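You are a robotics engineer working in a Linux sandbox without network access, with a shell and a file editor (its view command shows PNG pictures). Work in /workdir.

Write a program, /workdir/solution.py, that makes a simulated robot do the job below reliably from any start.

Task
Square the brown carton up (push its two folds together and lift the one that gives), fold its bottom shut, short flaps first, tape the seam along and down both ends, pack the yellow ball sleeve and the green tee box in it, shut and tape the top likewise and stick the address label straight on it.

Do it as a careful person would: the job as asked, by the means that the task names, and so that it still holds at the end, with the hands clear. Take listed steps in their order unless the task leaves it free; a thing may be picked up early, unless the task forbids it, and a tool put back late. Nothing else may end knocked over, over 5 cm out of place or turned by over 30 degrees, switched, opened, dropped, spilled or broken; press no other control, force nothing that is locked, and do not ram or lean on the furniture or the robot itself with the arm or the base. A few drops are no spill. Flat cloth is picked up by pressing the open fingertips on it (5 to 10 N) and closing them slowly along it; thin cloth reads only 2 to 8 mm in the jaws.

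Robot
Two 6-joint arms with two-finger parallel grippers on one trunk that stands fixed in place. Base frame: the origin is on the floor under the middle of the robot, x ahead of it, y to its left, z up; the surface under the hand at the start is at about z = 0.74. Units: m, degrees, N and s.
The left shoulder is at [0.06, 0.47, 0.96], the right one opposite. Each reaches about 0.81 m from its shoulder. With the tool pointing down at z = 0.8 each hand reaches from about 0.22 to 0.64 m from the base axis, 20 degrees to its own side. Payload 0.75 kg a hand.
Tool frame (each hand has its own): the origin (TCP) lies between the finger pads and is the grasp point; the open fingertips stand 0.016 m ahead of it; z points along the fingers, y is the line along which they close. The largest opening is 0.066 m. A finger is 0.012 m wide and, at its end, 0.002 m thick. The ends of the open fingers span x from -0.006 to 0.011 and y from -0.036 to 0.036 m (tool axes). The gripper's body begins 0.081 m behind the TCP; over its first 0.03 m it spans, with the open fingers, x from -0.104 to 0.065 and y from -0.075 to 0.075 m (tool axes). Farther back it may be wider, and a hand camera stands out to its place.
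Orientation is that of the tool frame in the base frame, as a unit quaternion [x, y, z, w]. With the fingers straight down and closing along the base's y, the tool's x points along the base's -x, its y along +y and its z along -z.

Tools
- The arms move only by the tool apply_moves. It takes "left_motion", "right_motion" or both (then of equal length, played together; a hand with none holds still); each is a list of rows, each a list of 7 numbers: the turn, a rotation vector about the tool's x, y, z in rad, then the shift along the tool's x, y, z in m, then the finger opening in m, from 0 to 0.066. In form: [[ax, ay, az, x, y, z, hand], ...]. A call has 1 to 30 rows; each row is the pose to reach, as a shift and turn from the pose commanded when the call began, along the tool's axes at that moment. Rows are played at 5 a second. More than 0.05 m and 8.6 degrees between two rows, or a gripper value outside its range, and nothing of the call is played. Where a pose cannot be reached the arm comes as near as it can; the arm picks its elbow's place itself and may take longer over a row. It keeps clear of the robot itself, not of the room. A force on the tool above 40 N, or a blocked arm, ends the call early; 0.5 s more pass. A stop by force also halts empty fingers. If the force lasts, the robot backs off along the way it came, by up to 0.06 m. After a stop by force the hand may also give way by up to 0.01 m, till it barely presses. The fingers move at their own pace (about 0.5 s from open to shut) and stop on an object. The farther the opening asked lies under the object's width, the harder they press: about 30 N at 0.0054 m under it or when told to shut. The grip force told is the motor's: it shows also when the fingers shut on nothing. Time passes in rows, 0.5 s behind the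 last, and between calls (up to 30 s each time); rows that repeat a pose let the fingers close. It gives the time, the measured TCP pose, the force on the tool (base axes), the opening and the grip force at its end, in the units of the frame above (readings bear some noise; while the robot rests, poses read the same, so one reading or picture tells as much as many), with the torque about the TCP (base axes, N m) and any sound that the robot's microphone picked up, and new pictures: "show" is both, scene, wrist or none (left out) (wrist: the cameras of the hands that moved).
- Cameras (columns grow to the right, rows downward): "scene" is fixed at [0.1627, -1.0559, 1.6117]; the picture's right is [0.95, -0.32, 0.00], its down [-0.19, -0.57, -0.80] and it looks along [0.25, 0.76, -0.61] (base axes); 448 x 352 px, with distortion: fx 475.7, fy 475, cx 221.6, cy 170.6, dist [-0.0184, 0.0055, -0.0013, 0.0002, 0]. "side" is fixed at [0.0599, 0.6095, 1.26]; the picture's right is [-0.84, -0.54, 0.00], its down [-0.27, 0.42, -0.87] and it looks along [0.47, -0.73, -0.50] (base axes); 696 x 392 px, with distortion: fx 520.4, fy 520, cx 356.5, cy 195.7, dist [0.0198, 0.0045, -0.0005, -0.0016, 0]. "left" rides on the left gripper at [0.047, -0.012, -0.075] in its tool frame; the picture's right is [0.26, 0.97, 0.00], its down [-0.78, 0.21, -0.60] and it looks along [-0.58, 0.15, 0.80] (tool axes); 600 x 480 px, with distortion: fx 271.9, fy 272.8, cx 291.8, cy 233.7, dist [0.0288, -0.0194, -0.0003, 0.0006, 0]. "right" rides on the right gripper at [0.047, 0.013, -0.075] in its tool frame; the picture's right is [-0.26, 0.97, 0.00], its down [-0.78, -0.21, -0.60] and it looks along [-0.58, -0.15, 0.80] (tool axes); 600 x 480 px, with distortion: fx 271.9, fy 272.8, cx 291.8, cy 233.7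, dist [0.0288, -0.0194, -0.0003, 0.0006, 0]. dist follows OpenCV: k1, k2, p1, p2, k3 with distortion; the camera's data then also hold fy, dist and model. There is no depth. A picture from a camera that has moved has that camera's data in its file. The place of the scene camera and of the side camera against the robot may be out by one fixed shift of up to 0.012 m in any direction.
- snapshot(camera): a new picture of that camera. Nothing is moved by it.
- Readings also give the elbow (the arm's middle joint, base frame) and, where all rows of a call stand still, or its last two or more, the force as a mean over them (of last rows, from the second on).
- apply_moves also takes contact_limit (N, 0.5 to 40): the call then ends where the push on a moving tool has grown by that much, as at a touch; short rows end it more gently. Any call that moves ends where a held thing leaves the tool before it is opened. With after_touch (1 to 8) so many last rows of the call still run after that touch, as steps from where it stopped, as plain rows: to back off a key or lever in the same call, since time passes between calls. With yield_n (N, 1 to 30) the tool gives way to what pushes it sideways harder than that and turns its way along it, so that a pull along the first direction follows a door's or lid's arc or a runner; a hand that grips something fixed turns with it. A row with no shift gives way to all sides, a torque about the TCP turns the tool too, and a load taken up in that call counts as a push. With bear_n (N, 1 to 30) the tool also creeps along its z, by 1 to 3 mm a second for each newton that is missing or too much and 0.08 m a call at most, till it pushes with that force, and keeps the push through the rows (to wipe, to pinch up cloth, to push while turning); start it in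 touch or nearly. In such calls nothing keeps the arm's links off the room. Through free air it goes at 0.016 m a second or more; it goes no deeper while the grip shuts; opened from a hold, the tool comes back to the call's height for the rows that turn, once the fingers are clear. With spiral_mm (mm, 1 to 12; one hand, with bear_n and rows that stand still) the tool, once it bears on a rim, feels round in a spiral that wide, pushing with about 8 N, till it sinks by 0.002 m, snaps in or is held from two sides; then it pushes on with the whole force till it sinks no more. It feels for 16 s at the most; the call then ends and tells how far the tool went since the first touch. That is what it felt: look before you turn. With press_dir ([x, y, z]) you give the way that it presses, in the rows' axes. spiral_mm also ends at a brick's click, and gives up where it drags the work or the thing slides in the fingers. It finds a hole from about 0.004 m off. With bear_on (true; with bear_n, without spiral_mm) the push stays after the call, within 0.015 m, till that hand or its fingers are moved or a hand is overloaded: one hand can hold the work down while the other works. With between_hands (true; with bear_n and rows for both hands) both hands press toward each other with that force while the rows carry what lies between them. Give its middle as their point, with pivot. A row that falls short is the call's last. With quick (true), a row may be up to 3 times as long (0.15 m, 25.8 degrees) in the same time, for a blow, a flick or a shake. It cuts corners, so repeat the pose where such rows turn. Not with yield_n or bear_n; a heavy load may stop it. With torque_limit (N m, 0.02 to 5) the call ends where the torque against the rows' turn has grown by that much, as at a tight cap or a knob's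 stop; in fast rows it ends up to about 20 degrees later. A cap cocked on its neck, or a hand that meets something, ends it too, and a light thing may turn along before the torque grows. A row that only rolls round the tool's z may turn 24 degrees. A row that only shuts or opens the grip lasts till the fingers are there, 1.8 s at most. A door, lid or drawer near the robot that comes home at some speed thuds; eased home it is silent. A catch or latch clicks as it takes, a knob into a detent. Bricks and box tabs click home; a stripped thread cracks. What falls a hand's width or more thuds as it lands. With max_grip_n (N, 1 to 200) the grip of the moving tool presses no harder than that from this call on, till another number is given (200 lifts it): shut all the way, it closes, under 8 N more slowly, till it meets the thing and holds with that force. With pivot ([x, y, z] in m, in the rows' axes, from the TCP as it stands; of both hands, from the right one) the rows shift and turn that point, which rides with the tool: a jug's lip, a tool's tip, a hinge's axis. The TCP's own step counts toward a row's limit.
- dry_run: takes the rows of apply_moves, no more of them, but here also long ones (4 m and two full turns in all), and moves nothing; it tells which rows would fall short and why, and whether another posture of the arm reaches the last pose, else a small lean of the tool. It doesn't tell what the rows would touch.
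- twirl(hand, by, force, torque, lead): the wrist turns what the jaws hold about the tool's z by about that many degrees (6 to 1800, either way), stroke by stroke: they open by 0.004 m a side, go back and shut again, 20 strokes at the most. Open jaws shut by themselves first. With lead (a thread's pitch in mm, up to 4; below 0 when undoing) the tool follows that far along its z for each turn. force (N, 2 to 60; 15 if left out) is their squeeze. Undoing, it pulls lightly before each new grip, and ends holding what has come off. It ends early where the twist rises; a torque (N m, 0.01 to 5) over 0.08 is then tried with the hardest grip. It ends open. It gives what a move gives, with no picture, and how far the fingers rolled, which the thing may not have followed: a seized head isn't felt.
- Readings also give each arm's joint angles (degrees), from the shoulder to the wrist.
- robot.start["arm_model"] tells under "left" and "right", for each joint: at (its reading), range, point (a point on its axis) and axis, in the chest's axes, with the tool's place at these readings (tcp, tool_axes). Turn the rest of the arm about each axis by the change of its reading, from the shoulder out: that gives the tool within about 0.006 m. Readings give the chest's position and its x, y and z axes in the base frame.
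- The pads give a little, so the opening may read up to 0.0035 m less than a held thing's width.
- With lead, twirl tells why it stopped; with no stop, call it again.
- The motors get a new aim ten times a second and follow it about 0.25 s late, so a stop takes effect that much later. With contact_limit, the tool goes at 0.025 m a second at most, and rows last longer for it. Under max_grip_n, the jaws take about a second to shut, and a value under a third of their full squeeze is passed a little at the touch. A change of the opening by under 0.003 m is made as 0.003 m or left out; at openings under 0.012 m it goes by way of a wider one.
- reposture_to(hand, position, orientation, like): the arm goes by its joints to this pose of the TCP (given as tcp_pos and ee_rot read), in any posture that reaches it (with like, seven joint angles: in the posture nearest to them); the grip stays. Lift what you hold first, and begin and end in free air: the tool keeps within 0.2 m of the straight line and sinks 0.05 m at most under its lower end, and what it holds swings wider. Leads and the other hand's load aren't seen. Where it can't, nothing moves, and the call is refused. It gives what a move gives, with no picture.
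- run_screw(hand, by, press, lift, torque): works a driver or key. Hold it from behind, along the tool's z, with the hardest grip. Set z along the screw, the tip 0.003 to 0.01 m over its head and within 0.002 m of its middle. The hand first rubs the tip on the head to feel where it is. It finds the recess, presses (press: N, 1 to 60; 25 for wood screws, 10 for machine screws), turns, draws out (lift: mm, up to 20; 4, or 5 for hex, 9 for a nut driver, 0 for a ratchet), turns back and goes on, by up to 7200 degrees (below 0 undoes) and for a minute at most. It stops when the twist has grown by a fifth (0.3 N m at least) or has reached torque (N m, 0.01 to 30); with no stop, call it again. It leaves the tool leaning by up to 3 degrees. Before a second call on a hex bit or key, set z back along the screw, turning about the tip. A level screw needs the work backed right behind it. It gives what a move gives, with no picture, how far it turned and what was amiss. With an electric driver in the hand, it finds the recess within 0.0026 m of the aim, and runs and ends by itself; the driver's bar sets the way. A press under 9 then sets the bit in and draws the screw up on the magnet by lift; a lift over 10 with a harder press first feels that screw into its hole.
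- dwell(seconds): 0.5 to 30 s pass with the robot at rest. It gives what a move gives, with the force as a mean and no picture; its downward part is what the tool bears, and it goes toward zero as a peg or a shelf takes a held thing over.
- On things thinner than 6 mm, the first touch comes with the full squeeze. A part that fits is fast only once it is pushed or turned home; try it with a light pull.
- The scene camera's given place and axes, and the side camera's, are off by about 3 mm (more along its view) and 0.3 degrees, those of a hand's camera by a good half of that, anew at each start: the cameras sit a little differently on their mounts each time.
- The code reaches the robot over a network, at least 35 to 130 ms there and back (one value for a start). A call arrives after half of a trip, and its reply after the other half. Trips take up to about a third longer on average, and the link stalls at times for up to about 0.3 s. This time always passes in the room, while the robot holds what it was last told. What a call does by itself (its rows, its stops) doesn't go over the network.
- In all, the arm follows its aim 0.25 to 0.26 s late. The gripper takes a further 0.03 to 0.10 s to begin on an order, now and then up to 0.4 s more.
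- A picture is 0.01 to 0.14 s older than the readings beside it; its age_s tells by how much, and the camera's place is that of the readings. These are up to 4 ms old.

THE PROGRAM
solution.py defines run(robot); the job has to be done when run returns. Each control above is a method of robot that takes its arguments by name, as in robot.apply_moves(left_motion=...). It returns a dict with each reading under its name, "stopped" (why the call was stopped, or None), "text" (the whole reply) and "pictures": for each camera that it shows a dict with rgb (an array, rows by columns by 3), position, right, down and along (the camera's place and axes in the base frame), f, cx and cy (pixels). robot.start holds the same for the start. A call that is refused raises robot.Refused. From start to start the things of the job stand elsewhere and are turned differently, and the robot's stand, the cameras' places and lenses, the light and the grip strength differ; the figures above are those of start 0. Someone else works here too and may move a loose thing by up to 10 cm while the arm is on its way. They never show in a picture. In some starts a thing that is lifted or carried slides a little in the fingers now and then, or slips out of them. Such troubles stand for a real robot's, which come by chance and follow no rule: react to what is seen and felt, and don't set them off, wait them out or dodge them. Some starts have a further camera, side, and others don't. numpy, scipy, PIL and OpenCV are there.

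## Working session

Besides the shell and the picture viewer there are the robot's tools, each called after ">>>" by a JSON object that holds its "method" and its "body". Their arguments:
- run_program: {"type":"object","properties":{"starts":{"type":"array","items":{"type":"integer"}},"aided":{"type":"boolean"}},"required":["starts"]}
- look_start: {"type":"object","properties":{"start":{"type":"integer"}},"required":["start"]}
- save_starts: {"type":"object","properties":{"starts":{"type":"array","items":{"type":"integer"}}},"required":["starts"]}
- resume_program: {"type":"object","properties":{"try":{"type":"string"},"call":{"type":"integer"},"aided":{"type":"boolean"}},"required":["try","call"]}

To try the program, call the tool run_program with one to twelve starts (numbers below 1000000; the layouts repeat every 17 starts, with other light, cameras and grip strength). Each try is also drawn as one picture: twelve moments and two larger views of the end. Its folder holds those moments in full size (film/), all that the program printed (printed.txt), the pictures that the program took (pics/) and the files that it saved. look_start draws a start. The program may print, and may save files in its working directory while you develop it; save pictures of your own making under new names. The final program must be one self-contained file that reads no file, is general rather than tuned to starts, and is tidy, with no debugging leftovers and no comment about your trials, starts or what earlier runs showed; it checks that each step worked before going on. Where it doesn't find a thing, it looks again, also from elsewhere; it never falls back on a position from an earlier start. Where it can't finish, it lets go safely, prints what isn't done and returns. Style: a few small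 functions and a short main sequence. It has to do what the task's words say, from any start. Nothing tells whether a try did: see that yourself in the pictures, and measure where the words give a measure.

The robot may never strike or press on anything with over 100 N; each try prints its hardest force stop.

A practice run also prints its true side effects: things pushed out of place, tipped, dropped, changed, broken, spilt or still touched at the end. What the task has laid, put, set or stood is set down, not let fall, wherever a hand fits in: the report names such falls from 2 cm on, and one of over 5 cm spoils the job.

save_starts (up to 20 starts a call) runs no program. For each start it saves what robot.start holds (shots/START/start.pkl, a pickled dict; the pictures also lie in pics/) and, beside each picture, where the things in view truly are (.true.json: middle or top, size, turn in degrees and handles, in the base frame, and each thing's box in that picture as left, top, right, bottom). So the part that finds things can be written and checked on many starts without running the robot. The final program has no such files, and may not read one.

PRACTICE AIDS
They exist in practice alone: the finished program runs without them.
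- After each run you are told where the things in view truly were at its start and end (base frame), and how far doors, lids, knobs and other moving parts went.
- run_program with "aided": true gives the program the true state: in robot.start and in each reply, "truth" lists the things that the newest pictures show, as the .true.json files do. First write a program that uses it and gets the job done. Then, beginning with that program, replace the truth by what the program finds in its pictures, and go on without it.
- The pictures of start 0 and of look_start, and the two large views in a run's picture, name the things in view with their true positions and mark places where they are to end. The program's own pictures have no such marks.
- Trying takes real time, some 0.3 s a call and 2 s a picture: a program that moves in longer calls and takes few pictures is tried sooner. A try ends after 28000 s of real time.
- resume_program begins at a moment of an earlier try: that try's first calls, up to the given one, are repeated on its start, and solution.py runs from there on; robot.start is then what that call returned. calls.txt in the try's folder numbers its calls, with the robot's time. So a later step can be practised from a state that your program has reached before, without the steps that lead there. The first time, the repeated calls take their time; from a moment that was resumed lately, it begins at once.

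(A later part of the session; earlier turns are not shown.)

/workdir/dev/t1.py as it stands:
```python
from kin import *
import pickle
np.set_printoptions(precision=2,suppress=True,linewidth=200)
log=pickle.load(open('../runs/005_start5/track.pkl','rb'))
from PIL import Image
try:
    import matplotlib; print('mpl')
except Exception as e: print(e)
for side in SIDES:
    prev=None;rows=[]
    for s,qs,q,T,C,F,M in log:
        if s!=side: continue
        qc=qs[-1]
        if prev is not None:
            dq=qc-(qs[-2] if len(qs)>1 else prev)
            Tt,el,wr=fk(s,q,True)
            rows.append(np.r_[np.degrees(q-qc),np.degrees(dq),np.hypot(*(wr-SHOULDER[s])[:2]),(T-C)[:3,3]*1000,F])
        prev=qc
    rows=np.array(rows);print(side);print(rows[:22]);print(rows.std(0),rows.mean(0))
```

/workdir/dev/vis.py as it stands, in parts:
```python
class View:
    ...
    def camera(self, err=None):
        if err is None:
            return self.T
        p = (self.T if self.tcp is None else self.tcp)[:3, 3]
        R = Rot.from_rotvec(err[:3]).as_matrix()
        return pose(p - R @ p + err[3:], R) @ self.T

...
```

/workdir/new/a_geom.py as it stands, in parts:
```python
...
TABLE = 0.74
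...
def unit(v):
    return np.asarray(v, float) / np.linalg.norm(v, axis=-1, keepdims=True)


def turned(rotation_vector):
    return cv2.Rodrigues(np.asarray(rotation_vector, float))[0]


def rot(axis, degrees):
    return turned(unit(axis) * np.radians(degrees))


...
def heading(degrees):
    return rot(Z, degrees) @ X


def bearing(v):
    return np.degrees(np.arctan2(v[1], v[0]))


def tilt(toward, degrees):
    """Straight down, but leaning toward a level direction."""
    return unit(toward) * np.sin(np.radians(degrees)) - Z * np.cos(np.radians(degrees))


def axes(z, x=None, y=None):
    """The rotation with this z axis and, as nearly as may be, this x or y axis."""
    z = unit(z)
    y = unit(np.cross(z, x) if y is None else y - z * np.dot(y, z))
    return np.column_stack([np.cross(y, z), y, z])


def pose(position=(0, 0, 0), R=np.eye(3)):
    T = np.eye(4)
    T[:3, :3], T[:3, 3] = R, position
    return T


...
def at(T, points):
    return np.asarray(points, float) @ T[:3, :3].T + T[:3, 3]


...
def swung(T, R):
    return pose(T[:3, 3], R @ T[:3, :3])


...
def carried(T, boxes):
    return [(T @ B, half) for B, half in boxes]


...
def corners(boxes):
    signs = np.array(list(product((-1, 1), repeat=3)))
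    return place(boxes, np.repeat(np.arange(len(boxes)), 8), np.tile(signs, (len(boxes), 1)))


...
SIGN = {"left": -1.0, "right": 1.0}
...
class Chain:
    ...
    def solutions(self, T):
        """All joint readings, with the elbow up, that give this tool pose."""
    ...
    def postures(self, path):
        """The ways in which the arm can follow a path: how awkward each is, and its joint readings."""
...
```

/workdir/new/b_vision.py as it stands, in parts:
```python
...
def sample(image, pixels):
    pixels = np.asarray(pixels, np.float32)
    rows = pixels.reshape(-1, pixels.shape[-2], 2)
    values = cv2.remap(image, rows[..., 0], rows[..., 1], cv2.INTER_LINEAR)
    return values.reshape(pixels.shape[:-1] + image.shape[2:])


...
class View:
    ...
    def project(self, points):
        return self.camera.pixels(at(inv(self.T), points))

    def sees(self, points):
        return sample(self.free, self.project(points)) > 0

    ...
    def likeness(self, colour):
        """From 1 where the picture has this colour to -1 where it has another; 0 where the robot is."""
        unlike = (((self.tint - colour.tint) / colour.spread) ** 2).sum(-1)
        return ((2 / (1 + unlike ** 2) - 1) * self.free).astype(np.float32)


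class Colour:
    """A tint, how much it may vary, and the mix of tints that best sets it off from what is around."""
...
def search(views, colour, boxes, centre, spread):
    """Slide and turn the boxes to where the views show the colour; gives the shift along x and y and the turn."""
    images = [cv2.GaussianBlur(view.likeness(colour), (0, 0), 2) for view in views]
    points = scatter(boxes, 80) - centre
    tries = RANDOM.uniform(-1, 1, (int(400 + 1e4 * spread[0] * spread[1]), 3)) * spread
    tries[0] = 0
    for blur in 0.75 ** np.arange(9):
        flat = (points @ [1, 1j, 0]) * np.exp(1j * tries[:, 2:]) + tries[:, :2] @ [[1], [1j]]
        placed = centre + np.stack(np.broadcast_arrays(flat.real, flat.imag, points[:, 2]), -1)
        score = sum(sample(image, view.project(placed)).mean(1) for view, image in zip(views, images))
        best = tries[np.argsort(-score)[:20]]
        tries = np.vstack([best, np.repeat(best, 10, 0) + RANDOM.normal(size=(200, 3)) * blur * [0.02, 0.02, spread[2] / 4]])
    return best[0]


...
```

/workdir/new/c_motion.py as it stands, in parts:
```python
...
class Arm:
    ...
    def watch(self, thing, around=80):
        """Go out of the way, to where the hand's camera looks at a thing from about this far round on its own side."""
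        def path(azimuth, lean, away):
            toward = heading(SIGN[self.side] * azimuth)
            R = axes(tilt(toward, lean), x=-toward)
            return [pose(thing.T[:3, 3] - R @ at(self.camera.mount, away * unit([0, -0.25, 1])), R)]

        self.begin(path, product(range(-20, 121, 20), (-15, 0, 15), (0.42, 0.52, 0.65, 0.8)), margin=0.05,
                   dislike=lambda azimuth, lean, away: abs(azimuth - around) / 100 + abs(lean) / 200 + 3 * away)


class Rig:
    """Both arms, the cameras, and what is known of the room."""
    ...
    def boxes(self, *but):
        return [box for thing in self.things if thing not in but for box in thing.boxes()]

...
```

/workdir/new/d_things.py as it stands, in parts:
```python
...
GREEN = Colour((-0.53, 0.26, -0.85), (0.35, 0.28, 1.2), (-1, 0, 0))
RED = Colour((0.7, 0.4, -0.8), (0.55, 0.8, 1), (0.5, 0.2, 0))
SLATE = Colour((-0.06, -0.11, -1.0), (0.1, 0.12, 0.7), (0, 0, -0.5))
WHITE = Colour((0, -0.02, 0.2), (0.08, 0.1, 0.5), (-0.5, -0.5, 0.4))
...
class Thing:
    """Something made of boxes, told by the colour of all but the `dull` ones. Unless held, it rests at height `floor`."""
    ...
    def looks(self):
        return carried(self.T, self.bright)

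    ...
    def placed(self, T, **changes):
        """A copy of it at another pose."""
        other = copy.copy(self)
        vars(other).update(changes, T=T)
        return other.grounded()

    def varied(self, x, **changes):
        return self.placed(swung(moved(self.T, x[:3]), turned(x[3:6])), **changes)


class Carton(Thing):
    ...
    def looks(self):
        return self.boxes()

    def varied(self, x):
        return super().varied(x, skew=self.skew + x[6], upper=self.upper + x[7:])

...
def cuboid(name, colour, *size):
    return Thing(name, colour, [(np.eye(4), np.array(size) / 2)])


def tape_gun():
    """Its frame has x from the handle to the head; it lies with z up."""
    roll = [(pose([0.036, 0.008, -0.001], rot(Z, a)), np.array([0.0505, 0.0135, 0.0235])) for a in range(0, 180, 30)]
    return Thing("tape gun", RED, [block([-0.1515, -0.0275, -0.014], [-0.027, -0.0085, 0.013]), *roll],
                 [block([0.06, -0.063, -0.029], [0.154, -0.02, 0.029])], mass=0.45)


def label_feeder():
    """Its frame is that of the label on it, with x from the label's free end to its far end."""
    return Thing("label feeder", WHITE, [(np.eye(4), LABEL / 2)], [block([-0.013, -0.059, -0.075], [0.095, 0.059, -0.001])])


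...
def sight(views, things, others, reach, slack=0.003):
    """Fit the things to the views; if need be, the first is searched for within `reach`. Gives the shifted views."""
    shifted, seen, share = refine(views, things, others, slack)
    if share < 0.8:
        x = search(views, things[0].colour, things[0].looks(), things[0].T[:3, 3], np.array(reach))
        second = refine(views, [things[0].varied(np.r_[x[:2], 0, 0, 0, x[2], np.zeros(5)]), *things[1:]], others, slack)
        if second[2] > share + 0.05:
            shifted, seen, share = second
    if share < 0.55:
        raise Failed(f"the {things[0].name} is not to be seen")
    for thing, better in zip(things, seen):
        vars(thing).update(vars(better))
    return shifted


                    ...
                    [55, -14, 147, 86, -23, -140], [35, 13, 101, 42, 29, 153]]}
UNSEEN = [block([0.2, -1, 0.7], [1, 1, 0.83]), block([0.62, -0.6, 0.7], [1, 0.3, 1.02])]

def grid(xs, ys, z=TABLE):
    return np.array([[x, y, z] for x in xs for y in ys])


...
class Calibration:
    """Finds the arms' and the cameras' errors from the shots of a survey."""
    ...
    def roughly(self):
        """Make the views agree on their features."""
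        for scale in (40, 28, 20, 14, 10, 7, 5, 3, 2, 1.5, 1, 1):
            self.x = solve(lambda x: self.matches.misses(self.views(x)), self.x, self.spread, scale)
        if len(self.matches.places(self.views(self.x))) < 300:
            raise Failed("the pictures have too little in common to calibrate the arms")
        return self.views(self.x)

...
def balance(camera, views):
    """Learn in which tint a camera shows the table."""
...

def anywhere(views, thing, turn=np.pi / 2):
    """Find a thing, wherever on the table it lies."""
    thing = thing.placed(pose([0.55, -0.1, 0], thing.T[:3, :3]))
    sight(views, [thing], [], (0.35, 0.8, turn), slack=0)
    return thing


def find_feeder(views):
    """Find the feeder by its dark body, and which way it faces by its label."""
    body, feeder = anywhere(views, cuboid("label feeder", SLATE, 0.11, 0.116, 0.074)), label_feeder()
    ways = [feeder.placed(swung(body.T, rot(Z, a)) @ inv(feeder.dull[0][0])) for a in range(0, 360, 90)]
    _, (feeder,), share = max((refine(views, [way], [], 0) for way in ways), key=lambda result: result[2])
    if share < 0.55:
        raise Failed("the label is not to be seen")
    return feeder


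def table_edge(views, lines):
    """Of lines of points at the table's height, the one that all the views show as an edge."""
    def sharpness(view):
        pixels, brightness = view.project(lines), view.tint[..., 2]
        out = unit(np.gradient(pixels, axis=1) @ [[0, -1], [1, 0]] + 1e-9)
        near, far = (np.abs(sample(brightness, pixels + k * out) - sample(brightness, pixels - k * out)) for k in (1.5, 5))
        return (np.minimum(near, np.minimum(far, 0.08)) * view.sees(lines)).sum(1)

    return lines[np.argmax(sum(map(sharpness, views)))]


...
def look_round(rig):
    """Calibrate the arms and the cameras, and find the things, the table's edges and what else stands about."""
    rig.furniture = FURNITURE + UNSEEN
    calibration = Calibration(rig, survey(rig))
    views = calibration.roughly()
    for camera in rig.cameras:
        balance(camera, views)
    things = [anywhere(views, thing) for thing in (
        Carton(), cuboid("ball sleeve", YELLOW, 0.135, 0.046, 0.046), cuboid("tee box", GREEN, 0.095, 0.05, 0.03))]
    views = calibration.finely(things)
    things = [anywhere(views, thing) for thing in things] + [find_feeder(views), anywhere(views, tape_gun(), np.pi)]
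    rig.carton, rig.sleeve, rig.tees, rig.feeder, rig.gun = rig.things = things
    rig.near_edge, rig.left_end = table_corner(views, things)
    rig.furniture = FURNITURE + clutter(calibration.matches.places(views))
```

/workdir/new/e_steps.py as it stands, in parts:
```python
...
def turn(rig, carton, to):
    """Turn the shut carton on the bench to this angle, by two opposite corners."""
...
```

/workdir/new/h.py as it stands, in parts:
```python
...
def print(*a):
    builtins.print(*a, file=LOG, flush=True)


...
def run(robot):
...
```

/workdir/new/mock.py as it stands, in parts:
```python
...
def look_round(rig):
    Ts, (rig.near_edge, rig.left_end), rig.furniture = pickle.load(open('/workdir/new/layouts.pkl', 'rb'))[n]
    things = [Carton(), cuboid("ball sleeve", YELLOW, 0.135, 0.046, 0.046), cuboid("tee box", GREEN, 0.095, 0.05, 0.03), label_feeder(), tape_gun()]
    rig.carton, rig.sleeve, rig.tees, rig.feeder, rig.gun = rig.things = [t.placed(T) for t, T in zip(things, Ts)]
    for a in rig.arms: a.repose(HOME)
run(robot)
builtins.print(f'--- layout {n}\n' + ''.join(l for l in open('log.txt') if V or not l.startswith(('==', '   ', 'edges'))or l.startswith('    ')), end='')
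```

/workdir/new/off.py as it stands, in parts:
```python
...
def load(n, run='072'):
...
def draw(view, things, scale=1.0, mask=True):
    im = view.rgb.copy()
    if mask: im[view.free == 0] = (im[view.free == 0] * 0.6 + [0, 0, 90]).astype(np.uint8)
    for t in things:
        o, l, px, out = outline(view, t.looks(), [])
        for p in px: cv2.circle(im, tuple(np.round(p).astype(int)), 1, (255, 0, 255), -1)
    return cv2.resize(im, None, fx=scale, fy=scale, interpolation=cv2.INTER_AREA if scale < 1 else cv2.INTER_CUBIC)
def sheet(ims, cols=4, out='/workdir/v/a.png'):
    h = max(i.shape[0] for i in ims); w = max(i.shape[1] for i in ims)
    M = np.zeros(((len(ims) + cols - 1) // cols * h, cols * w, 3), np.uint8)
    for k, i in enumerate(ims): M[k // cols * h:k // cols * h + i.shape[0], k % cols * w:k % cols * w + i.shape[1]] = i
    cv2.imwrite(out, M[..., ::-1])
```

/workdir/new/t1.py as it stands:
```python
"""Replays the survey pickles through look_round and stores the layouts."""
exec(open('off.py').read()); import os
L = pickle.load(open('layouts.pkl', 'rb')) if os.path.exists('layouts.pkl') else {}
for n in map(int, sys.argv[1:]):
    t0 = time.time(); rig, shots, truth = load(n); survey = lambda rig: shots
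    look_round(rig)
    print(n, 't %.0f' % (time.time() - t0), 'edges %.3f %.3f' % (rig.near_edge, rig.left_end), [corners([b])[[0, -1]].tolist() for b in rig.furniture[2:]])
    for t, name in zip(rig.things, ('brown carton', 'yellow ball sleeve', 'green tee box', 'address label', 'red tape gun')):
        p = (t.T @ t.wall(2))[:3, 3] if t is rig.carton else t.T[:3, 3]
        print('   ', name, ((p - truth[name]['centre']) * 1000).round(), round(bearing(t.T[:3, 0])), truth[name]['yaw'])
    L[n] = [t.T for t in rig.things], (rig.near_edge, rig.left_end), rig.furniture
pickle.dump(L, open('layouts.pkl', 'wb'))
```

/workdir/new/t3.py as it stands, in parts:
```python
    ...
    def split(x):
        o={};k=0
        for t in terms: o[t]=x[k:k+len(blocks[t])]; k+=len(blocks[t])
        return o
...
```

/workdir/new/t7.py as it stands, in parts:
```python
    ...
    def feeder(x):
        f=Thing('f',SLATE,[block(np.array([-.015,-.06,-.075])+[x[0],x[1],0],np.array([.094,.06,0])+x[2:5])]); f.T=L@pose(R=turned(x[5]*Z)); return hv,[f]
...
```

```bash
cd /workdir/new; cat off.py; cat > /tmp/d1.py <<'E'
import sys
src = open('/workdir/new/mock.py').read().replace("run(robot)\nbuiltins", "raise SystemExit\nbuiltins").split("raise SystemExit")[0]
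sys.argv = ['x', '13']
exec(src)
rig = Rig(robot); look_round(rig)
self, thing = rig.left, rig.carton
for azimuth, lean, away in product((40, 80), (0,), (0.42, 0.65, 0.8)):
    toward = heading(SIGN[self.side] * azimuth)
    R = axes(tilt(toward, lean), x=-toward)
    T = pose(thing.T[:3, 3] - R @ at(self.camera.mount, away * unit([0, -0.25, 1])), R)
    builtins.print(azimuth, away, T[:3, 3].round(2), [np.degrees(q).round() for q in self.chain.solutions(T)], [c for c, _ in self.chain.postures([T])])
E
python3 /tmp/d1.py
```

```text
"""Offline helpers: load the code base, replay survey pickles."""
import pickle, sys, time, glob
for f in sorted(glob.glob('/workdir/new/[a-f]_*.py')): exec(compile(open(f).read(), f, 'exec'))
np.set_printoptions(suppress=True, linewidth=200, precision=2)
class Rob: pass
def load(n, run='072'):
    tr, out = pickle.load(open(f'/workdir/runs/{run}_start{n}/cal.pkl','rb'))
    k = 14 if run == '071' else 22
    rob = Rob(); rob.start = dict(out[k][2], pictures={c: p for c, p, s, t in out[k:]})
    rig = Rig(rob); shots = []; truth = {}
    for c, p, s, t in out:
        rig.last = s; cam = next(x for x in rig.cameras if x.name == c)
        shots.append((rig.view(cam).develop(p), cam.arm.q if cam.arm else None))
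        truth.update({x['name']: x for x in t})
    return rig, shots, truth
def draw(view, things, scale=1.0, mask=True):
    im = view.rgb.copy()
    if mask: im[view.free == 0] = (im[view.free == 0] * 0.6 + [0, 0, 90]).astype(np.uint8)
    for t in things:
        o, l, px, out = outline(view, t.looks(), [])
        for p in px: cv2.circle(im, tuple(np.round(p).astype(int)), 1, (255, 0, 255), -1)
    return cv2.resize(im, None, fx=scale, fy=scale, interpolation=cv2.INTER_AREA if scale < 1 else cv2.INTER_CUBIC)
def sheet(ims, cols=4, out='/workdir/v/a.png'):
    h = max(i.shape[0] for i in ims); w = max(i.shape[1] for i in ims)
    M = np.zeros(((len(ims) + cols - 1) // cols * h, cols * w, 3), np.uint8)
    for k, i in enumerate(ims): M[k // cols * h:k // cols * h + i.shape[0], k % cols * w:k % cols * w + i.shape[1]] = i
    cv2.imwrite(out, M[..., ::-1])
40 0.42 [ 0.38 -0.25  1.06] [] []
40 0.65 [ 0.3  -0.22  1.27] [] []
40 0.8 [ 0.25 -0.19  1.41] [] []
80 0.42 [ 0.44 -0.2   1.06] [] []
80 0.65 [ 0.4  -0.12  1.27] [] []
80 0.8 [ 0.38 -0.07  1.41] [] []
```

```bash
cd /workdir/new; python3 - <<'E'
import re
s = open('c_motion.py').read()
s = s.replace("product(range(-20, 121, 20), (-15, 0, 15), (0.42, 0.52, 0.65, 0.8))", "product(range(-20, 121, 20), (0, 15, 30, 45), (0.42, 0.52, 0.65, 0.8))")
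s = s.replace("abs(azimuth - around) / 100 + abs(lean) / 200 + 3 * away", "abs(azimuth - around) / 100 + abs(lean - 15) / 200 + 3 * away")
open('c_motion.py','w').write(s)
s = open('d_things.py').read()
s = s.replace("""    rig.carton, rig.sleeve, rig.tees, rig.feeder, rig.gun = rig.things = things
""", """    rig.carton, rig.sleeve, rig.tees, rig.feeder, rig.gun = rig.things = things
    if rig.carton.T[1, 0] < 0:
        rig.carton.T = swung(rig.carton.T, rot(Z, 180))
""")
open('d_things.py','w').write(s)
E
python3 t1.py 9; time python3 mock.py -v 13
```

```text
--- layout 13
edges 0.306 0.348 clutter ['[760 -480 0 980 -80 1040]'] []
   carton [484 -302 746] 90 
   ball sleeve [500 112 763] 9 
   tee box [460 -9 755] 74 
   label feeder [605 30 815] -0 
   tape gun [528 -628 769] 10 
== 1 clear the bench #2 t=4 cpu=0
== 2 park ball sleeve #2 t=4 cpu=15
  l park/pick cost 0.11 [0.0, 15.0, 0.0, 0.02] [ 44  43  67 -13  61  58]
  l park/put_down cost 0.03 [] [ 31  15 114 -12  38  40]
== 3 park tee box #13 t=20 cpu=19
  l park/pick cost 1.25 [0.0, 30.0, 180.0, 0.02] [ 41  56  50  30  64 -76]
  l park/put_down cost 0.10 [] [  9  45  70  33  65 -95]
places [410 -40] [410 30] [400 -95] 90 [430 280] 0 [580 280] 90
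== 4 square carton #27 t=40 cpu=23
  r square/slide cost 0.08 [10, -1] [ 17  30  96  12  52 -80]
  l square/push_folds cost 0.08 [] [  33   32  107 -106  -38  -28]
  r square/push_folds cost 0.11 [] [   8   22  122   57   47 -127]
  l square/overbend cost 0.06 [] [ 42  23  83  32  54 -62]
== 5 stand_up carton #73 t=122 cpu=24
  r stand_up cost 0.63 [-20, 1] [ 92  23 125 -99  68  63]
== 6 shut its bottom #86 t=146 cpu=24
== 7 shut_right carton #86 t=146 cpu=24
  r shut_right/crease_short cost -1.26 [0.035, -30.0, 1.0, 36.0] [ 54  13  85 -28  71  71]
  l shut_right/hold cost 0.05 [30, 1] [ 46   8  90  23  61 -51]
  r shut_right/push_short cost 0.09 [15, 15, 1] [  35   13   87   21   80 -141]
  r shut_right/pinch_short cost 0.21 [0.04, 20.0, -1.0] [ 47  23  71 -17  75  61]
== 8 shut_left carton #121 t=207 cpu=24
  r shut_left/hold cost 0.05 [30, -1] [ 41   1  99  26  61 -58]
  l shut_left/push_short cost 0.09 [-15, 30, -1] [  33   22   81 -146  -80   12]
  r shut_left/bend_long cost 0.07 [90, 1] [  8  32 101 -85 -84  47]
== 9 shut_long carton #154 t=265 cpu=25
  r shut_long/bend_long cost 0.10 [90, -1] [ 17  15 134 -75 -81  30]
  l shut_long/on_flaps cost -0.38 [45, -1] [ 38  25  73  41  59 -67]
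== 10 tape its bottom #171 t=294 cpu=25
== 11 tape_strip tape gun #171 t=294 cpu=25
  r tape_strip/take_gun cost 0.10 [] [-34  22 116  57  28 -92]
  r tape_strip/roll_up cost 0.09 [] [  50   -9   99  -45   60 -117]
  r tape_strip/put_down cost 0.10 [] [ -36   21  118 -113  -29   76]
== 12 turn carton #207 t=356 cpu=25
  l turn/squeeze cost 0.32 [-15, 62, -1] [  30   47   52   32   77 -115]
  r turn/squeeze cost 0.33 [15, 62, -1] [ 61   2 126 -38  34  41]
== 13 turn carton #228 t=388 cpu=26
  l turn/squeeze cost 0.56 [-30, 62, -1] [  30   48   56   40   62 -128]
  r turn/squeeze cost 0.24 [0, 62, -1] [ 60   0 125 -14  29  26]
== 14 hold_shut carton #251 t=426 cpu=27
  l hold_shut/on_flaps cost -0.38 [45, -1] [ 40  23  85  45  50 -74]
== 15 tape_strip tape gun #254 t=432 cpu=27
  r tape_strip/take_gun cost 0.10 [] [-34  22 116  57  28 -92]
  r tape_strip/roll_up cost 0.09 [] [  50   -9   99  -45   60 -117]
  r tape_strip/put_down cost 0.10 [] [ -36   21  118 -113  -29   76]
== 16 flip carton #287 t=488 cpu=28
  l flip/squeeze cost inf None False
Beginning a step anew, as the left hand has no room for its work.
  l flip/squeeze cost inf None False
Beginning a step anew, as the left hand has no room for its work.
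  l flip/squeeze cost inf None False
Beginning a step anew, as the left hand has no room for its work.
  l flip/squeeze cost inf None False
FAILED #305     option = arm.begin(path, options, carton, OPEN, boxes=arm.obstacles(carton), dislike=dislike)
  File "/workdir/new/h.py", line 132, in _b
    try: return _begin(arm, *a, **k)
                ~~~~~~^^^^^^^^^^^^^^
  File "/workdir/new/c_motion.py", line 196, in begin
    raise Failed(f"the {self.side} hand has no room for its work")
Failed: the left hand has no room for its work
Traceback (most recent call last):
  File "/workdir/new/t1.py", line 6, in <module>
    look_round(rig)
    ~~~~~~~~~~^^^^^
  File "/workdir/new/d_things.py", line 285, in look_round
    things = [anywhere(views, thing) for thing in things] + [find_feeder(views), anywhere(views, tape_gun(), np.pi)]
                                                             ~~~~~~~~~~~^^^^^^^
  File "/workdir/new/d_things.py", line 239, in find_feeder
    body, feeder = anywhere(views, cuboid("label feeder", SLATE, 0.11, 0.116, 0.074)), label_feeder()
                   ~~~~~~~~^^^^^^^^^^^^^^^^^^^^^^^^^^^^^^^^^^^^^^^^^^^^^^^^^^^^^^^^^^
  File "/workdir/new/d_things.py", line 233, in anywhere
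    sight(views, [thing], [], (0.35, 0.8, turn), slack=0)
    ~~~~~^^^^^^^^^^^^^^^^^^^^^^^^^^^^^^^^^^^^^^^^^^^^^^^^
  File "/workdir/new/d_things.py", line 134, in sight
    raise Failed(f"the {things[0].name} is not to be seen")
Failed: the label feeder is not to be seen

real	0m28.278s
user	0m28.443s
sys	0m0.032s
```

```bash
cd /workdir/new; grep -n "def flip" -A62 ../dev/*.py | cut -d- -f3- | head -100
```

```text
../dev/gun.py:165:def flip(r, box, station):
    """Turn the carton over, about its seam."""
    high = lambda a: pose([*station, 0.925], rot(Y, a) @ rot(Z, 90))
    turns = np.linspace(0, 180, 7)
    path = [box.T, *map(high, turns), pose([*station, TABLE + HEIGHT / 2 + CARD + 0.003], high(180)[:3, :3])]
    leans = 11 * np.r_[1, np.cos(np.radians(turns)), -1]
    holds = [lambda i, k, off=0.0, side=side: on_wall(path[i], side, 0, leans[i], k, off, -0.008) for side in (0, 1)]
    carry(r, box, path, holds, [(1,), (-1,)], 10.0)

../dev/hack.py:103:def flip(r, B, goal, th=90.0):
    """Take the carton at B by its end walls and set it down at goal."""
    le, ri = r.arms
    u = unit(B[2, :3] + goal[2, :3])
    flip_x = 1.0 if B[1, 0] > 0 else -1.0
    g = np.radians(30)
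    G = [tool(s * 0.1110 * X, -s * X * np.cos(g) - u * np.sin(g), -u) for s in (flip_x, -flip_x)]
    hold = lambda T, out=0.0: [T @ moved(Gk, s * out * X) for Gk, s in zip(G, (flip_x, -flip_x))]
    sh = moved(B, -0.075 / np.tan(np.radians(th)) * B[:3, 0])
    high = [pose(np.r_[T[:2, 3], 0.93], T[:3, :3]) for T in (sh, goal)]
    path = [moved(sh, 0.08 * Z), sh] + high + [goal]
    for k, arm in enumerate(r.arms):
        arm.goto(hold(path[0], 0.04)[k], *[hold(T)[k] for T in steps(path[0], path[1:], 0.1, 15)]); arm.jaws(OPEN)
    r.both(hold(sh, 0.04)); r.both(hold(sh, 0.003), step=0.01)
    d = flip_x * B[:3, 0]
    le.push, ri.push = -9 * d, 9 * d
    r.both(hold(sh, 0.001), hold(sh, 0.0), hold(sh, 0.0)); rep(le); rep(ri); tstate(r, "gripped")
    for T in steps(sh, [high[0]], 0.03):
        r.both(hold(T), step=0.015); tstate(r, "lift"); rep(le); rep(ri); r.picture("side")
    for T in steps(high[0], [high[1]], 0.05, 15):
        r.both(hold(T)); tstate(r, "turn"); rep(le); rep(ri)
    pass; tstate(r, "turned"); rep(le); rep(ri); r.picture("side")
    r.both(hold(moved(goal, 0.002 * Z)), step=0.01); tstate(r, "down")
    le.push = ri.push = np.zeros(3)
    r.both(hold(moved(goal, 0.002 * Z), 0.03), step=0.005); r.both(hold(moved(goal, 0.15 * Z), 0.06)); look(r, "let go")


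def stand(x, y, up=-1, flaps=True, yaw=90):
    return pose([x, y, TABLE + (0.1257 if flaps else 0.0535)], axes(up * Z, x=heading(yaw)))


def best_goto(arm, make):
    """make(k) gives a path for k = +-1; go to the start of the easier one."""
    cs = [posture(arm.side, make(k))[0] for k in (1, -1)]
    k = 1 if cs[0] <= cs[1] else -1
    arm.goto(*make(k))
    return k
```

```bash
cd /workdir/new; cat > /tmp/d2.py <<'E'
exec(open('off.py').read())
n = int(sys.argv[1])
rig, shots, truth = load(n); survey = lambda rig: shots
_r = refine
def refine(views, things, others, slack):
    out = _r(views, things, others, slack); print(things[0].name, out[1][0].T[:3, 3].round(3), round(bearing(out[1][0].T[:3, 0])), round(out[2], 2)); global V, TH; V, TH = out[:2]; return out
print(truth['address label'])
try: look_round(rig)
except Failed as e: print(e)
vs = [v for v in V if v.sees(corners(TH[0].boxes())).mean() > .5]
sheet([draw(v, TH, .6) for v in vs[:12]], 4)
E
python3 /tmp/d2.py 9
```

```text
{'name': 'address label', 'centre': [0.536, 0.065, 0.815], 'size': [0.06, 0.095, 0.0], 'yaw': -113.0, 'tilt': 0, 'foot_top_z': [0.814, 0.816]}
carton [ 0.55 -0.11  0.75] 91 0.05
carton [ 0.49 -0.21  0.75] 137 0.95
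ball sleeve [ 0.55 -0.11  0.76] 1 0.0
ball sleeve [0.39 0.07 0.76] 43 0.99
tee box [ 0.57 -0.08  0.76] -35 0.13
tee box [0.45 0.2  0.76] 28 0.85
carton [ 0.57 -0.13  0.75] 135 0.21
carton [ 0.49 -0.21  0.75] 137 0.97
ball sleeve [ 0.53 -0.09  0.76] 43 0.02
ball sleeve [0.39 0.07 0.76] 43 1.0
tee box [ 0.58 -0.06  0.76] 42 0.11
tee box [0.45 0.2  0.76] 28 0.86
label feeder [ 0.55 -0.1   0.78] 7 0.07
label feeder [0.59 0.04 0.78] -151 0.24
the label feeder is not to be seen
```

View /workdir/v/a.png

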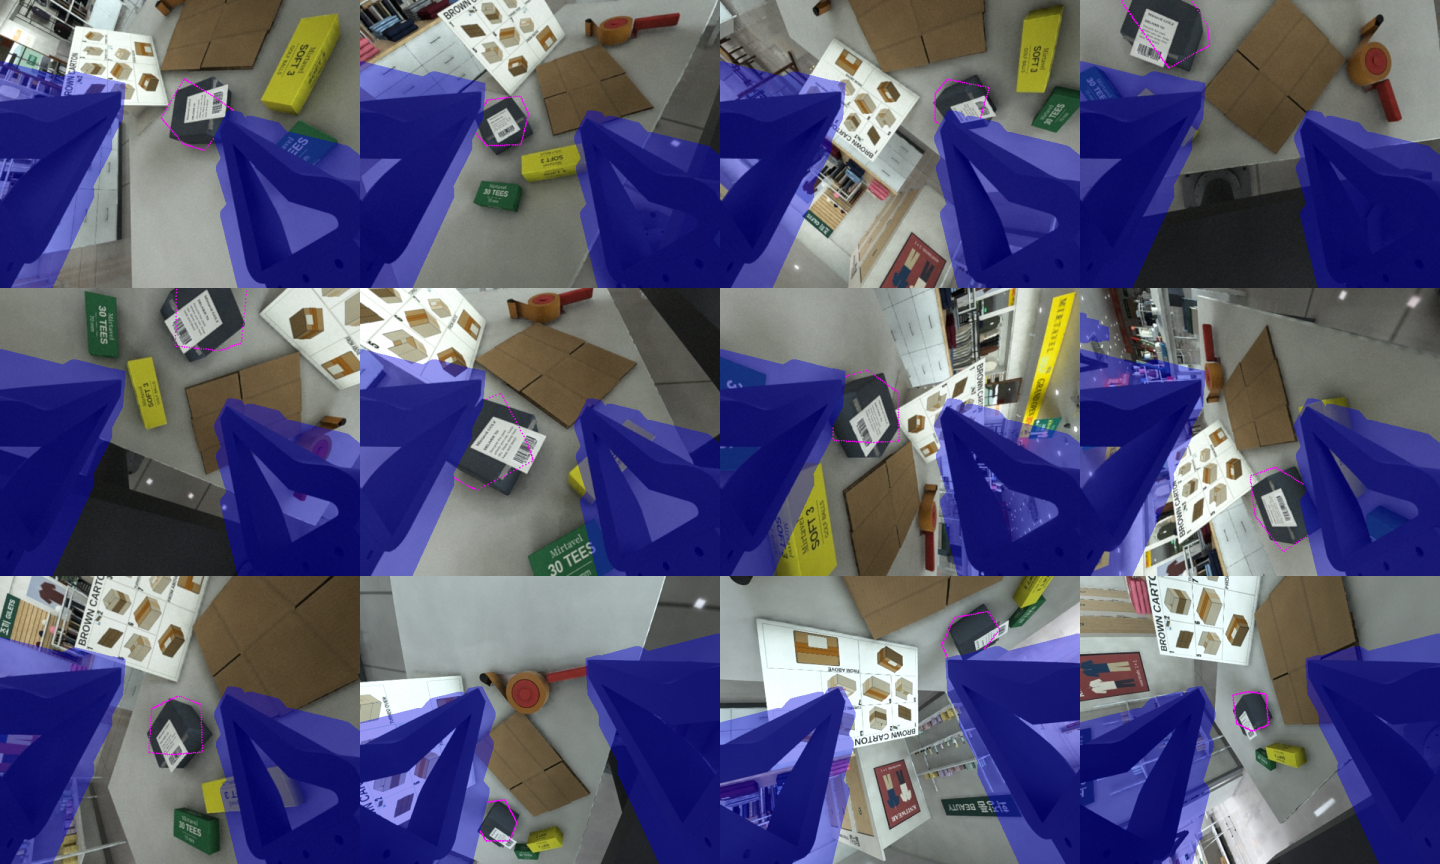

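```bash
cd /workdir/new; python3 - <<'E'
s = open('b_vision.py').read()
s = s.replace('''    """Slide and turn the boxes to where the views show the colour; gives the shift along x and y and the turn."""''',
 '''    """The slide and turn, of about `spread` at most, that bring the boxes to where the views show the colour."""''')
s = s.replace("    return best[0]\n", "    return pose(centre + np.r_[best[0, :2], 0], turned(best[0, 2] * Z)) @ pose(-centre)\n")
open('b_vision.py','w').write(s)
s = open('d_things.py').read()
s = s.replace('''        x = search(views, things[0].colour, things[0].looks(), things[0].T[:3, 3], np.array(reach))
        second = refine(views, [things[0].varied(np.r_[x[:2], 0, 0, 0, x[2], np.zeros(5)]), *things[1:]], others, slack)
''', '''        change = search(views, things[0].colour, things[0].looks(), things[0].T[:3, 3], reach)
        second = refine(views, [things[0].placed(change @ things[0].T), *things[1:]], others, slack)
''')
a = s.index('    body, feeder = anywhere(views, cuboid("label feeder"'); b = s.index("def table_edge")
s = s[:a] + '''    feeder = label_feeder().placed(pose(MID_TABLE))
    for colour, boxes, reach in ((SLATE, feeder.dull, (0.35, 0.8, 0)), (WHITE, feeder.bright, (0.015, 0.015, np.pi))):
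        middle = (feeder.T @ feeder.dull[0][0])[:3, 3]
        feeder.T = search(views, colour, carried(feeder.T, boxes), middle, reach) @ feeder.T
    sight(views, [feeder], [], (0.02, 0.02, 0.3), slack=0)
    return feeder


''' + s[b:]
s = s.replace("thing.placed(pose([0.55, -0.1, 0], thing.T[:3, :3]))", "thing.placed(pose(MID_TABLE, thing.T[:3, :3]))")
s = s.replace("UNSEEN = [", "MID_TABLE = np.array([0.55, -0.1, TABLE])\nUNSEEN = [")
open('d_things.py','w').write(s)
E
(python3 t1.py 9 13 4 &  cp t1.py /tmp/t1b.py; sed -i '$d' /tmp/t1b.py; python3 /tmp/t1b.py 5 16; wait)
```

```text
5 t 33 edges 0.200 0.396 [[[0.6000000000000001, -0.36, 0.0], [0.8400000000000001, 0.03999999999999998, 1.04]]]
    brown carton [-3. -2.  1.] 90 -90.0
    yellow ball sleeve [-3.  1.  0.] 69 -111.0
    green tee box [-4. -1.  0.] -88 93.0
    address label [-3. -1.  0.] 3 -87.0
    red tape gun [-3. -2.  0.] -7 -7.0
16 t 30 edges 0.254 0.299 [[[0.6599999999999999, -0.66, 0.0], [0.8600000000000001, -0.19999999999999996, 1.04]]]
    brown carton [ 4. -1.  1.] 119 -61.0
    yellow ball sleeve [4. 0. 0.] 60 -120.0
    green tee box [ 5. -1.  0.] -100 81.0
    address label [ 3. -2.  0.] 8 -81.0
    red tape gun [ 4. -1.  0.] -13 -13.0
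9 t 32 edges 0.252 0.451 [[[0.6799999999999999, -0.44, 0.0], [0.9000000000000001, -0.03999999999999998, 1.04]]]
    brown carton [ 3. -1.  1.] 137 -44.0
    yellow ball sleeve [3. 2. 0.] 43 43.0
    green tee box [3. 1. 0.] 28 -152.0
    address label [3. 1. 0.] -23 -113.0
    red tape gun [2. 1. 0.] 19 18.0
13 t 30 edges 0.306 0.348 [[[0.76, -0.48, 0.0], [0.9800000000000002, -0.07999999999999996, 1.04]]]
    brown carton [ 4. -2.  1.] 90 -90.0
    yellow ball sleeve [6. 0. 0.] 9 -171.0
    green tee box [ 5. -0.  0.] 74 73.0
    address label [ 4. -0.  0.] 0 -90.0
    red tape gun [ 3. -2.  0.] 11 10.0
4 t 26 edges 0.256 0.449 [[[0.6599999999999999, -0.39999999999999997, 0.0], [0.8800000000000001, 0.020000000000000018, 1.04]]]
    brown carton [ 6. -0.  1.] 57 -123.0
    yellow ball sleeve [7. 1. 0.] -75 106.0
    green tee box [7. 1. 0.] 17 16.0
    address label [ 7. -0.  0.] 27 -63.0
    red tape gun [ 38. -25.   0.] 71 3.0
```

```bash
cd /workdir/new; grep -n "def on_wall" -A8 ../dev/gun.py; grep -n "def carry" -A30 ../dev/gun.py; grep -rn "flip(" ../dev/*.py | head
```

```text
118:def on_wall(T, side, roll, lean, k, out=0.0, height=0.0):
119-    """The open fingertips against the middle of a wall of the carton at T."""
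120-    R = rot(Y, roll) @ rot(X, -lean)
121-    tip = np.array([0, -CARD - out - 0.007 * abs(np.sin(np.radians(lean))), height])
122-    return Carton(T).wall(side) @ tool(tip, R @ Y, y=k * R @ X)
123-
124-
125-def at_corner(T, out, roll, lean, k, off=0.0):
126-    """The open fingertips astride an upright edge of the carton at T; `out` is the level way out of that corner."""
133:def carry(r, box, path, holds, options, force, penalty=lambda *option: 0.0):
134-    """Squeeze the carton between the hands and lead it along the path; a hold gives a hand's pose at a step of it."""
135-    hands = []
136-    for arm, hold in zip(r.arms, holds):
137-        o = arm.begin(lambda *o: [hold(0, *o, 0.05), *[hold(i, *o) for i in range(len(path))], hold(-1, *o, 0.05)], options,
138-                      boxes=arm.obstacles(["carton"]), penalty=penalty)
139-        arm.jaws(OPEN)
140-        hands.append(lambda i, off=0.0, hold=hold, o=o: hold(i, *o, off))
141-    r.both([hand(0, 0.004) for hand in hands], step=0.01)
142-    for i in [0, *range(len(path))]:
143-        r.right.push = force * unit((hands[0](i) @ pose(0.016 * Z) - hands[1](i) @ pose(0.016 * Z))[:3, 3] * [1, 1, 0])
144-        r.left.push = -r.right.push
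145-        r.both([hand(i) for hand in hands], step=0.012, turn=4); look(r, "carry"); rep(r.left); rep(r.right)
146-    r.left.push = r.right.push = np.zeros(3)
147-    r.both([hand(-1, 0.006) for hand in hands], step=0.003)
148-    r.both([hand(-1, 0.05) for hand in hands], step=0.01); look(r, "let go")
149-    box.T = path[-1]
150-    r.world["carton"] = box.boxes()
151-    for arm in r.arms:
152-        arm.travel(HOME)
153-
154-
155-def turn(r, box, station, by):
156-    """Turn the shut carton on the table, holding it by two opposite corners."""
157-    goal = pose([*station, box.T[2, 3]], rot(Z, by) @ box.T[:3, :3])
158-    path = [blend(box.T, goal, s) for s in np.linspace(0, 1, int(abs(by) / 25) + 2)]
159-    out = max(map(heading, (45, 135, 225, 315)), key=lambda d: blend(box.T, goal, 0.5)[1, :3] @ d)
160-    holds = [lambda i, *o, d=d: at_corner(path[i], d, *o) for d in (out, -out)]
161-    carry(r, box, path, holds, list(product((-30, -15, 0, 15, 30), (35, 50, 62), (1, -1))), 6.0,
162-          lambda roll, lean, k: abs(roll) / 200 + abs(lean - 45) / 100)
163-
../dev/gun.py:165:def flip(r, box, station):
../dev/hack.py:103:def flip(r, B, goal, th=90.0):
```

```bash
cd /workdir/new; python3 - <<'E'
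s = open('d_things.py').read()
a = s.index('def find_feeder'); b = s.index("def table_edge")
s = s[:a] + '''def by_parts(views, thing, hub, pointer):
    """Find a thing by a part that looks much alike from all sides, and which way it faces by another part.

    A part is given as its colour and its boxes."""
    thing = thing.placed(pose(MID_TABLE))
    for (colour, boxes), reach in ((hub, (0.35, 0.8, 0)), (pointer, (0.015, 0.015, np.pi))):
        middle = corners(carried(thing.T, hub[1])).mean(0)
        thing.T = search(views, colour, carried(thing.T, boxes), middle, reach) @ thing.T
    sight(views, [thing], [], (0.02, 0.02, 0.3), slack=0)
    return thing


''' + s[b:]
s = s.replace('''    things = [anywhere(views, thing) for thing in things] + [find_feeder(views), anywhere(views, tape_gun(), np.pi)]
''', '''    feeder, gun = label_feeder(), tape_gun()
    things = [*[anywhere(views, thing) for thing in things], by_parts(views, feeder, (SLATE, feeder.dull), (WHITE, feeder.bright)),
              by_parts(views, gun, (RUST, gun.bright[1:]), (RED, gun.bright[:1]))]
''')
s = s.replace("def anywhere(views, thing, turn=np.pi / 2):", "def anywhere(views, thing):").replace("(0.35, 0.8, turn), slack=0)", "(0.35, 0.8, np.pi / 2), slack=0)")
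s = s.replace("RED = Colour((0.7, 0.4, -0.8), (0.55, 0.8, 1), (0.5, 0.2, 0))", "RUST = Colour((0.7, 0.4, -0.8), (0.55, 0.8, 1), (0.5, 0.2, 0))\nRED = Colour((1.1, 0.15, -0.9), (0.5, 0.4, 1), (1, 0, 0))")
s = s.replace('Thing("tape gun", RED,', 'Thing("tape gun", RUST,')
open('d_things.py','w').write(s)
E
cat > /tmp/d3.py <<'E'
exec(open('off.py').read())
for n in map(int, sys.argv[1:]):
    rig, shots, truth = load(n); survey = lambda rig: shots
    _r = globals().get('_r', refine); SH = []
    def refine(views, things, others, slack):
        out = _r(views, things, others, slack); SH.append((things[0].name[:6], round(out[2], 2))); global V, TH; V, TH = out[:2]; return out
    look_round(rig)
    pts = at(rig.gun.T, grid(np.arange(-.14, -.04, .01), [-.018], 0))
    t = np.vstack([sample(v.tint, v.project(pts))[v.sees(pts)] for v in V])
    print(n, SH[-4:], rig.gun.T[:3, 3] - truth['red tape gun']['centre'], bearing(rig.gun.T[:3, 0]), truth['red tape gun']['yaw'], np.percentile(t, [10, 50, 90], axis=0).T.tolist())
E
python3 /tmp/d3.py 4 9 & python3 /tmp/d3.py 13 5 16; wait
```

```text
Traceback (most recent call last):
  File "/tmp/d3.py", line 7, in <module>
    look_round(rig)
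    ~~~~~~~~~~^^^^^
  File "/workdir/new/d_things.py", line 290, in look_round
    things = [*[anywhere(views, thing) for thing in things], by_parts(views, feeder, (SLATE, feeder.dull), (WHITE, feeder.bright)),
                                                             ~~~~~~~~^^^^^^^^^^^^^^^^^^^^^^^^^^^^^^^^^^^^^^^^^^^^^^^^^^^^^^^^^^^^^
  File "/workdir/new/d_things.py", line 247, in by_parts
    sight(views, [thing], [], (0.02, 0.02, 0.3), slack=0)
    ~~~~~^^^^^^^^^^^^^^^^^^^^^^^^^^^^^^^^^^^^^^^^^^^^^^^^
  File "/workdir/new/d_things.py", line 135, in sight
    raise Failed(f"the {things[0].name} is not to be seen")
Failed: the label feeder is not to be seen
Traceback (most recent call last):
  File "/tmp/d3.py", line 10, in <module>
    print(n, SH[-4:], rig.gun.T[:3, 3] - truth['red tape gun']['centre'], bearing(rig.gun.T[:3, 0]), truth['red tape gun']['yaw'], np.percentile(t, [10, 50, 90], axis=0).T.tolist())
                                                                                                                                   ~~~~~~~~~~~~~^^^^^^^^^^^^^^^^^^^^^^^^^
IndexError: index -1 is out of bounds for axis 0 with size 0
```

```bash
cd /workdir/new; cat > /tmp/d4.py <<'E'
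exec(open('off.py').read())
import os
def prepared(n):
    rig, shots, truth = load(n)
    cal = Calibration(rig, shots); f = f'/tmp/calx{n}.npy'
    if os.path.exists(f): cal.x = np.load(f); views = cal.views(cal.x)
    else: views = cal.roughly(); np.save(f, cal.x)
    for camera in rig.cameras: balance(camera, views)
    return rig, views, truth
if __name__ == '__main__':
  ims = []
  for n in map(int, sys.argv[1:]):
    rig, views, truth = prepared(n)
    xs, ys = np.arange(.9, .2, -.005), np.arange(.7, -.9, -.005)
    row = []
    for col, z in ((SLATE, .78), (RUST, .77), (RED, .77), (WHITE, .815)):
        P = grid(xs, ys, z).reshape(len(xs), len(ys), 3)
        S = sum(sample(cv2.GaussianBlur(v.likeness(col), (0, 0), 2), v.project(P)) for v in views)
        row.append(cv2.applyColorMap(np.clip(128 + S * 10, 0, 255).astype(np.uint8), cv2.COLORMAP_JET)[..., ::-1])
    ims += row
  sheet(ims, 4)
E
python3 /tmp/d4.py 4 13 9 5 16
```

```text
(no output)
```

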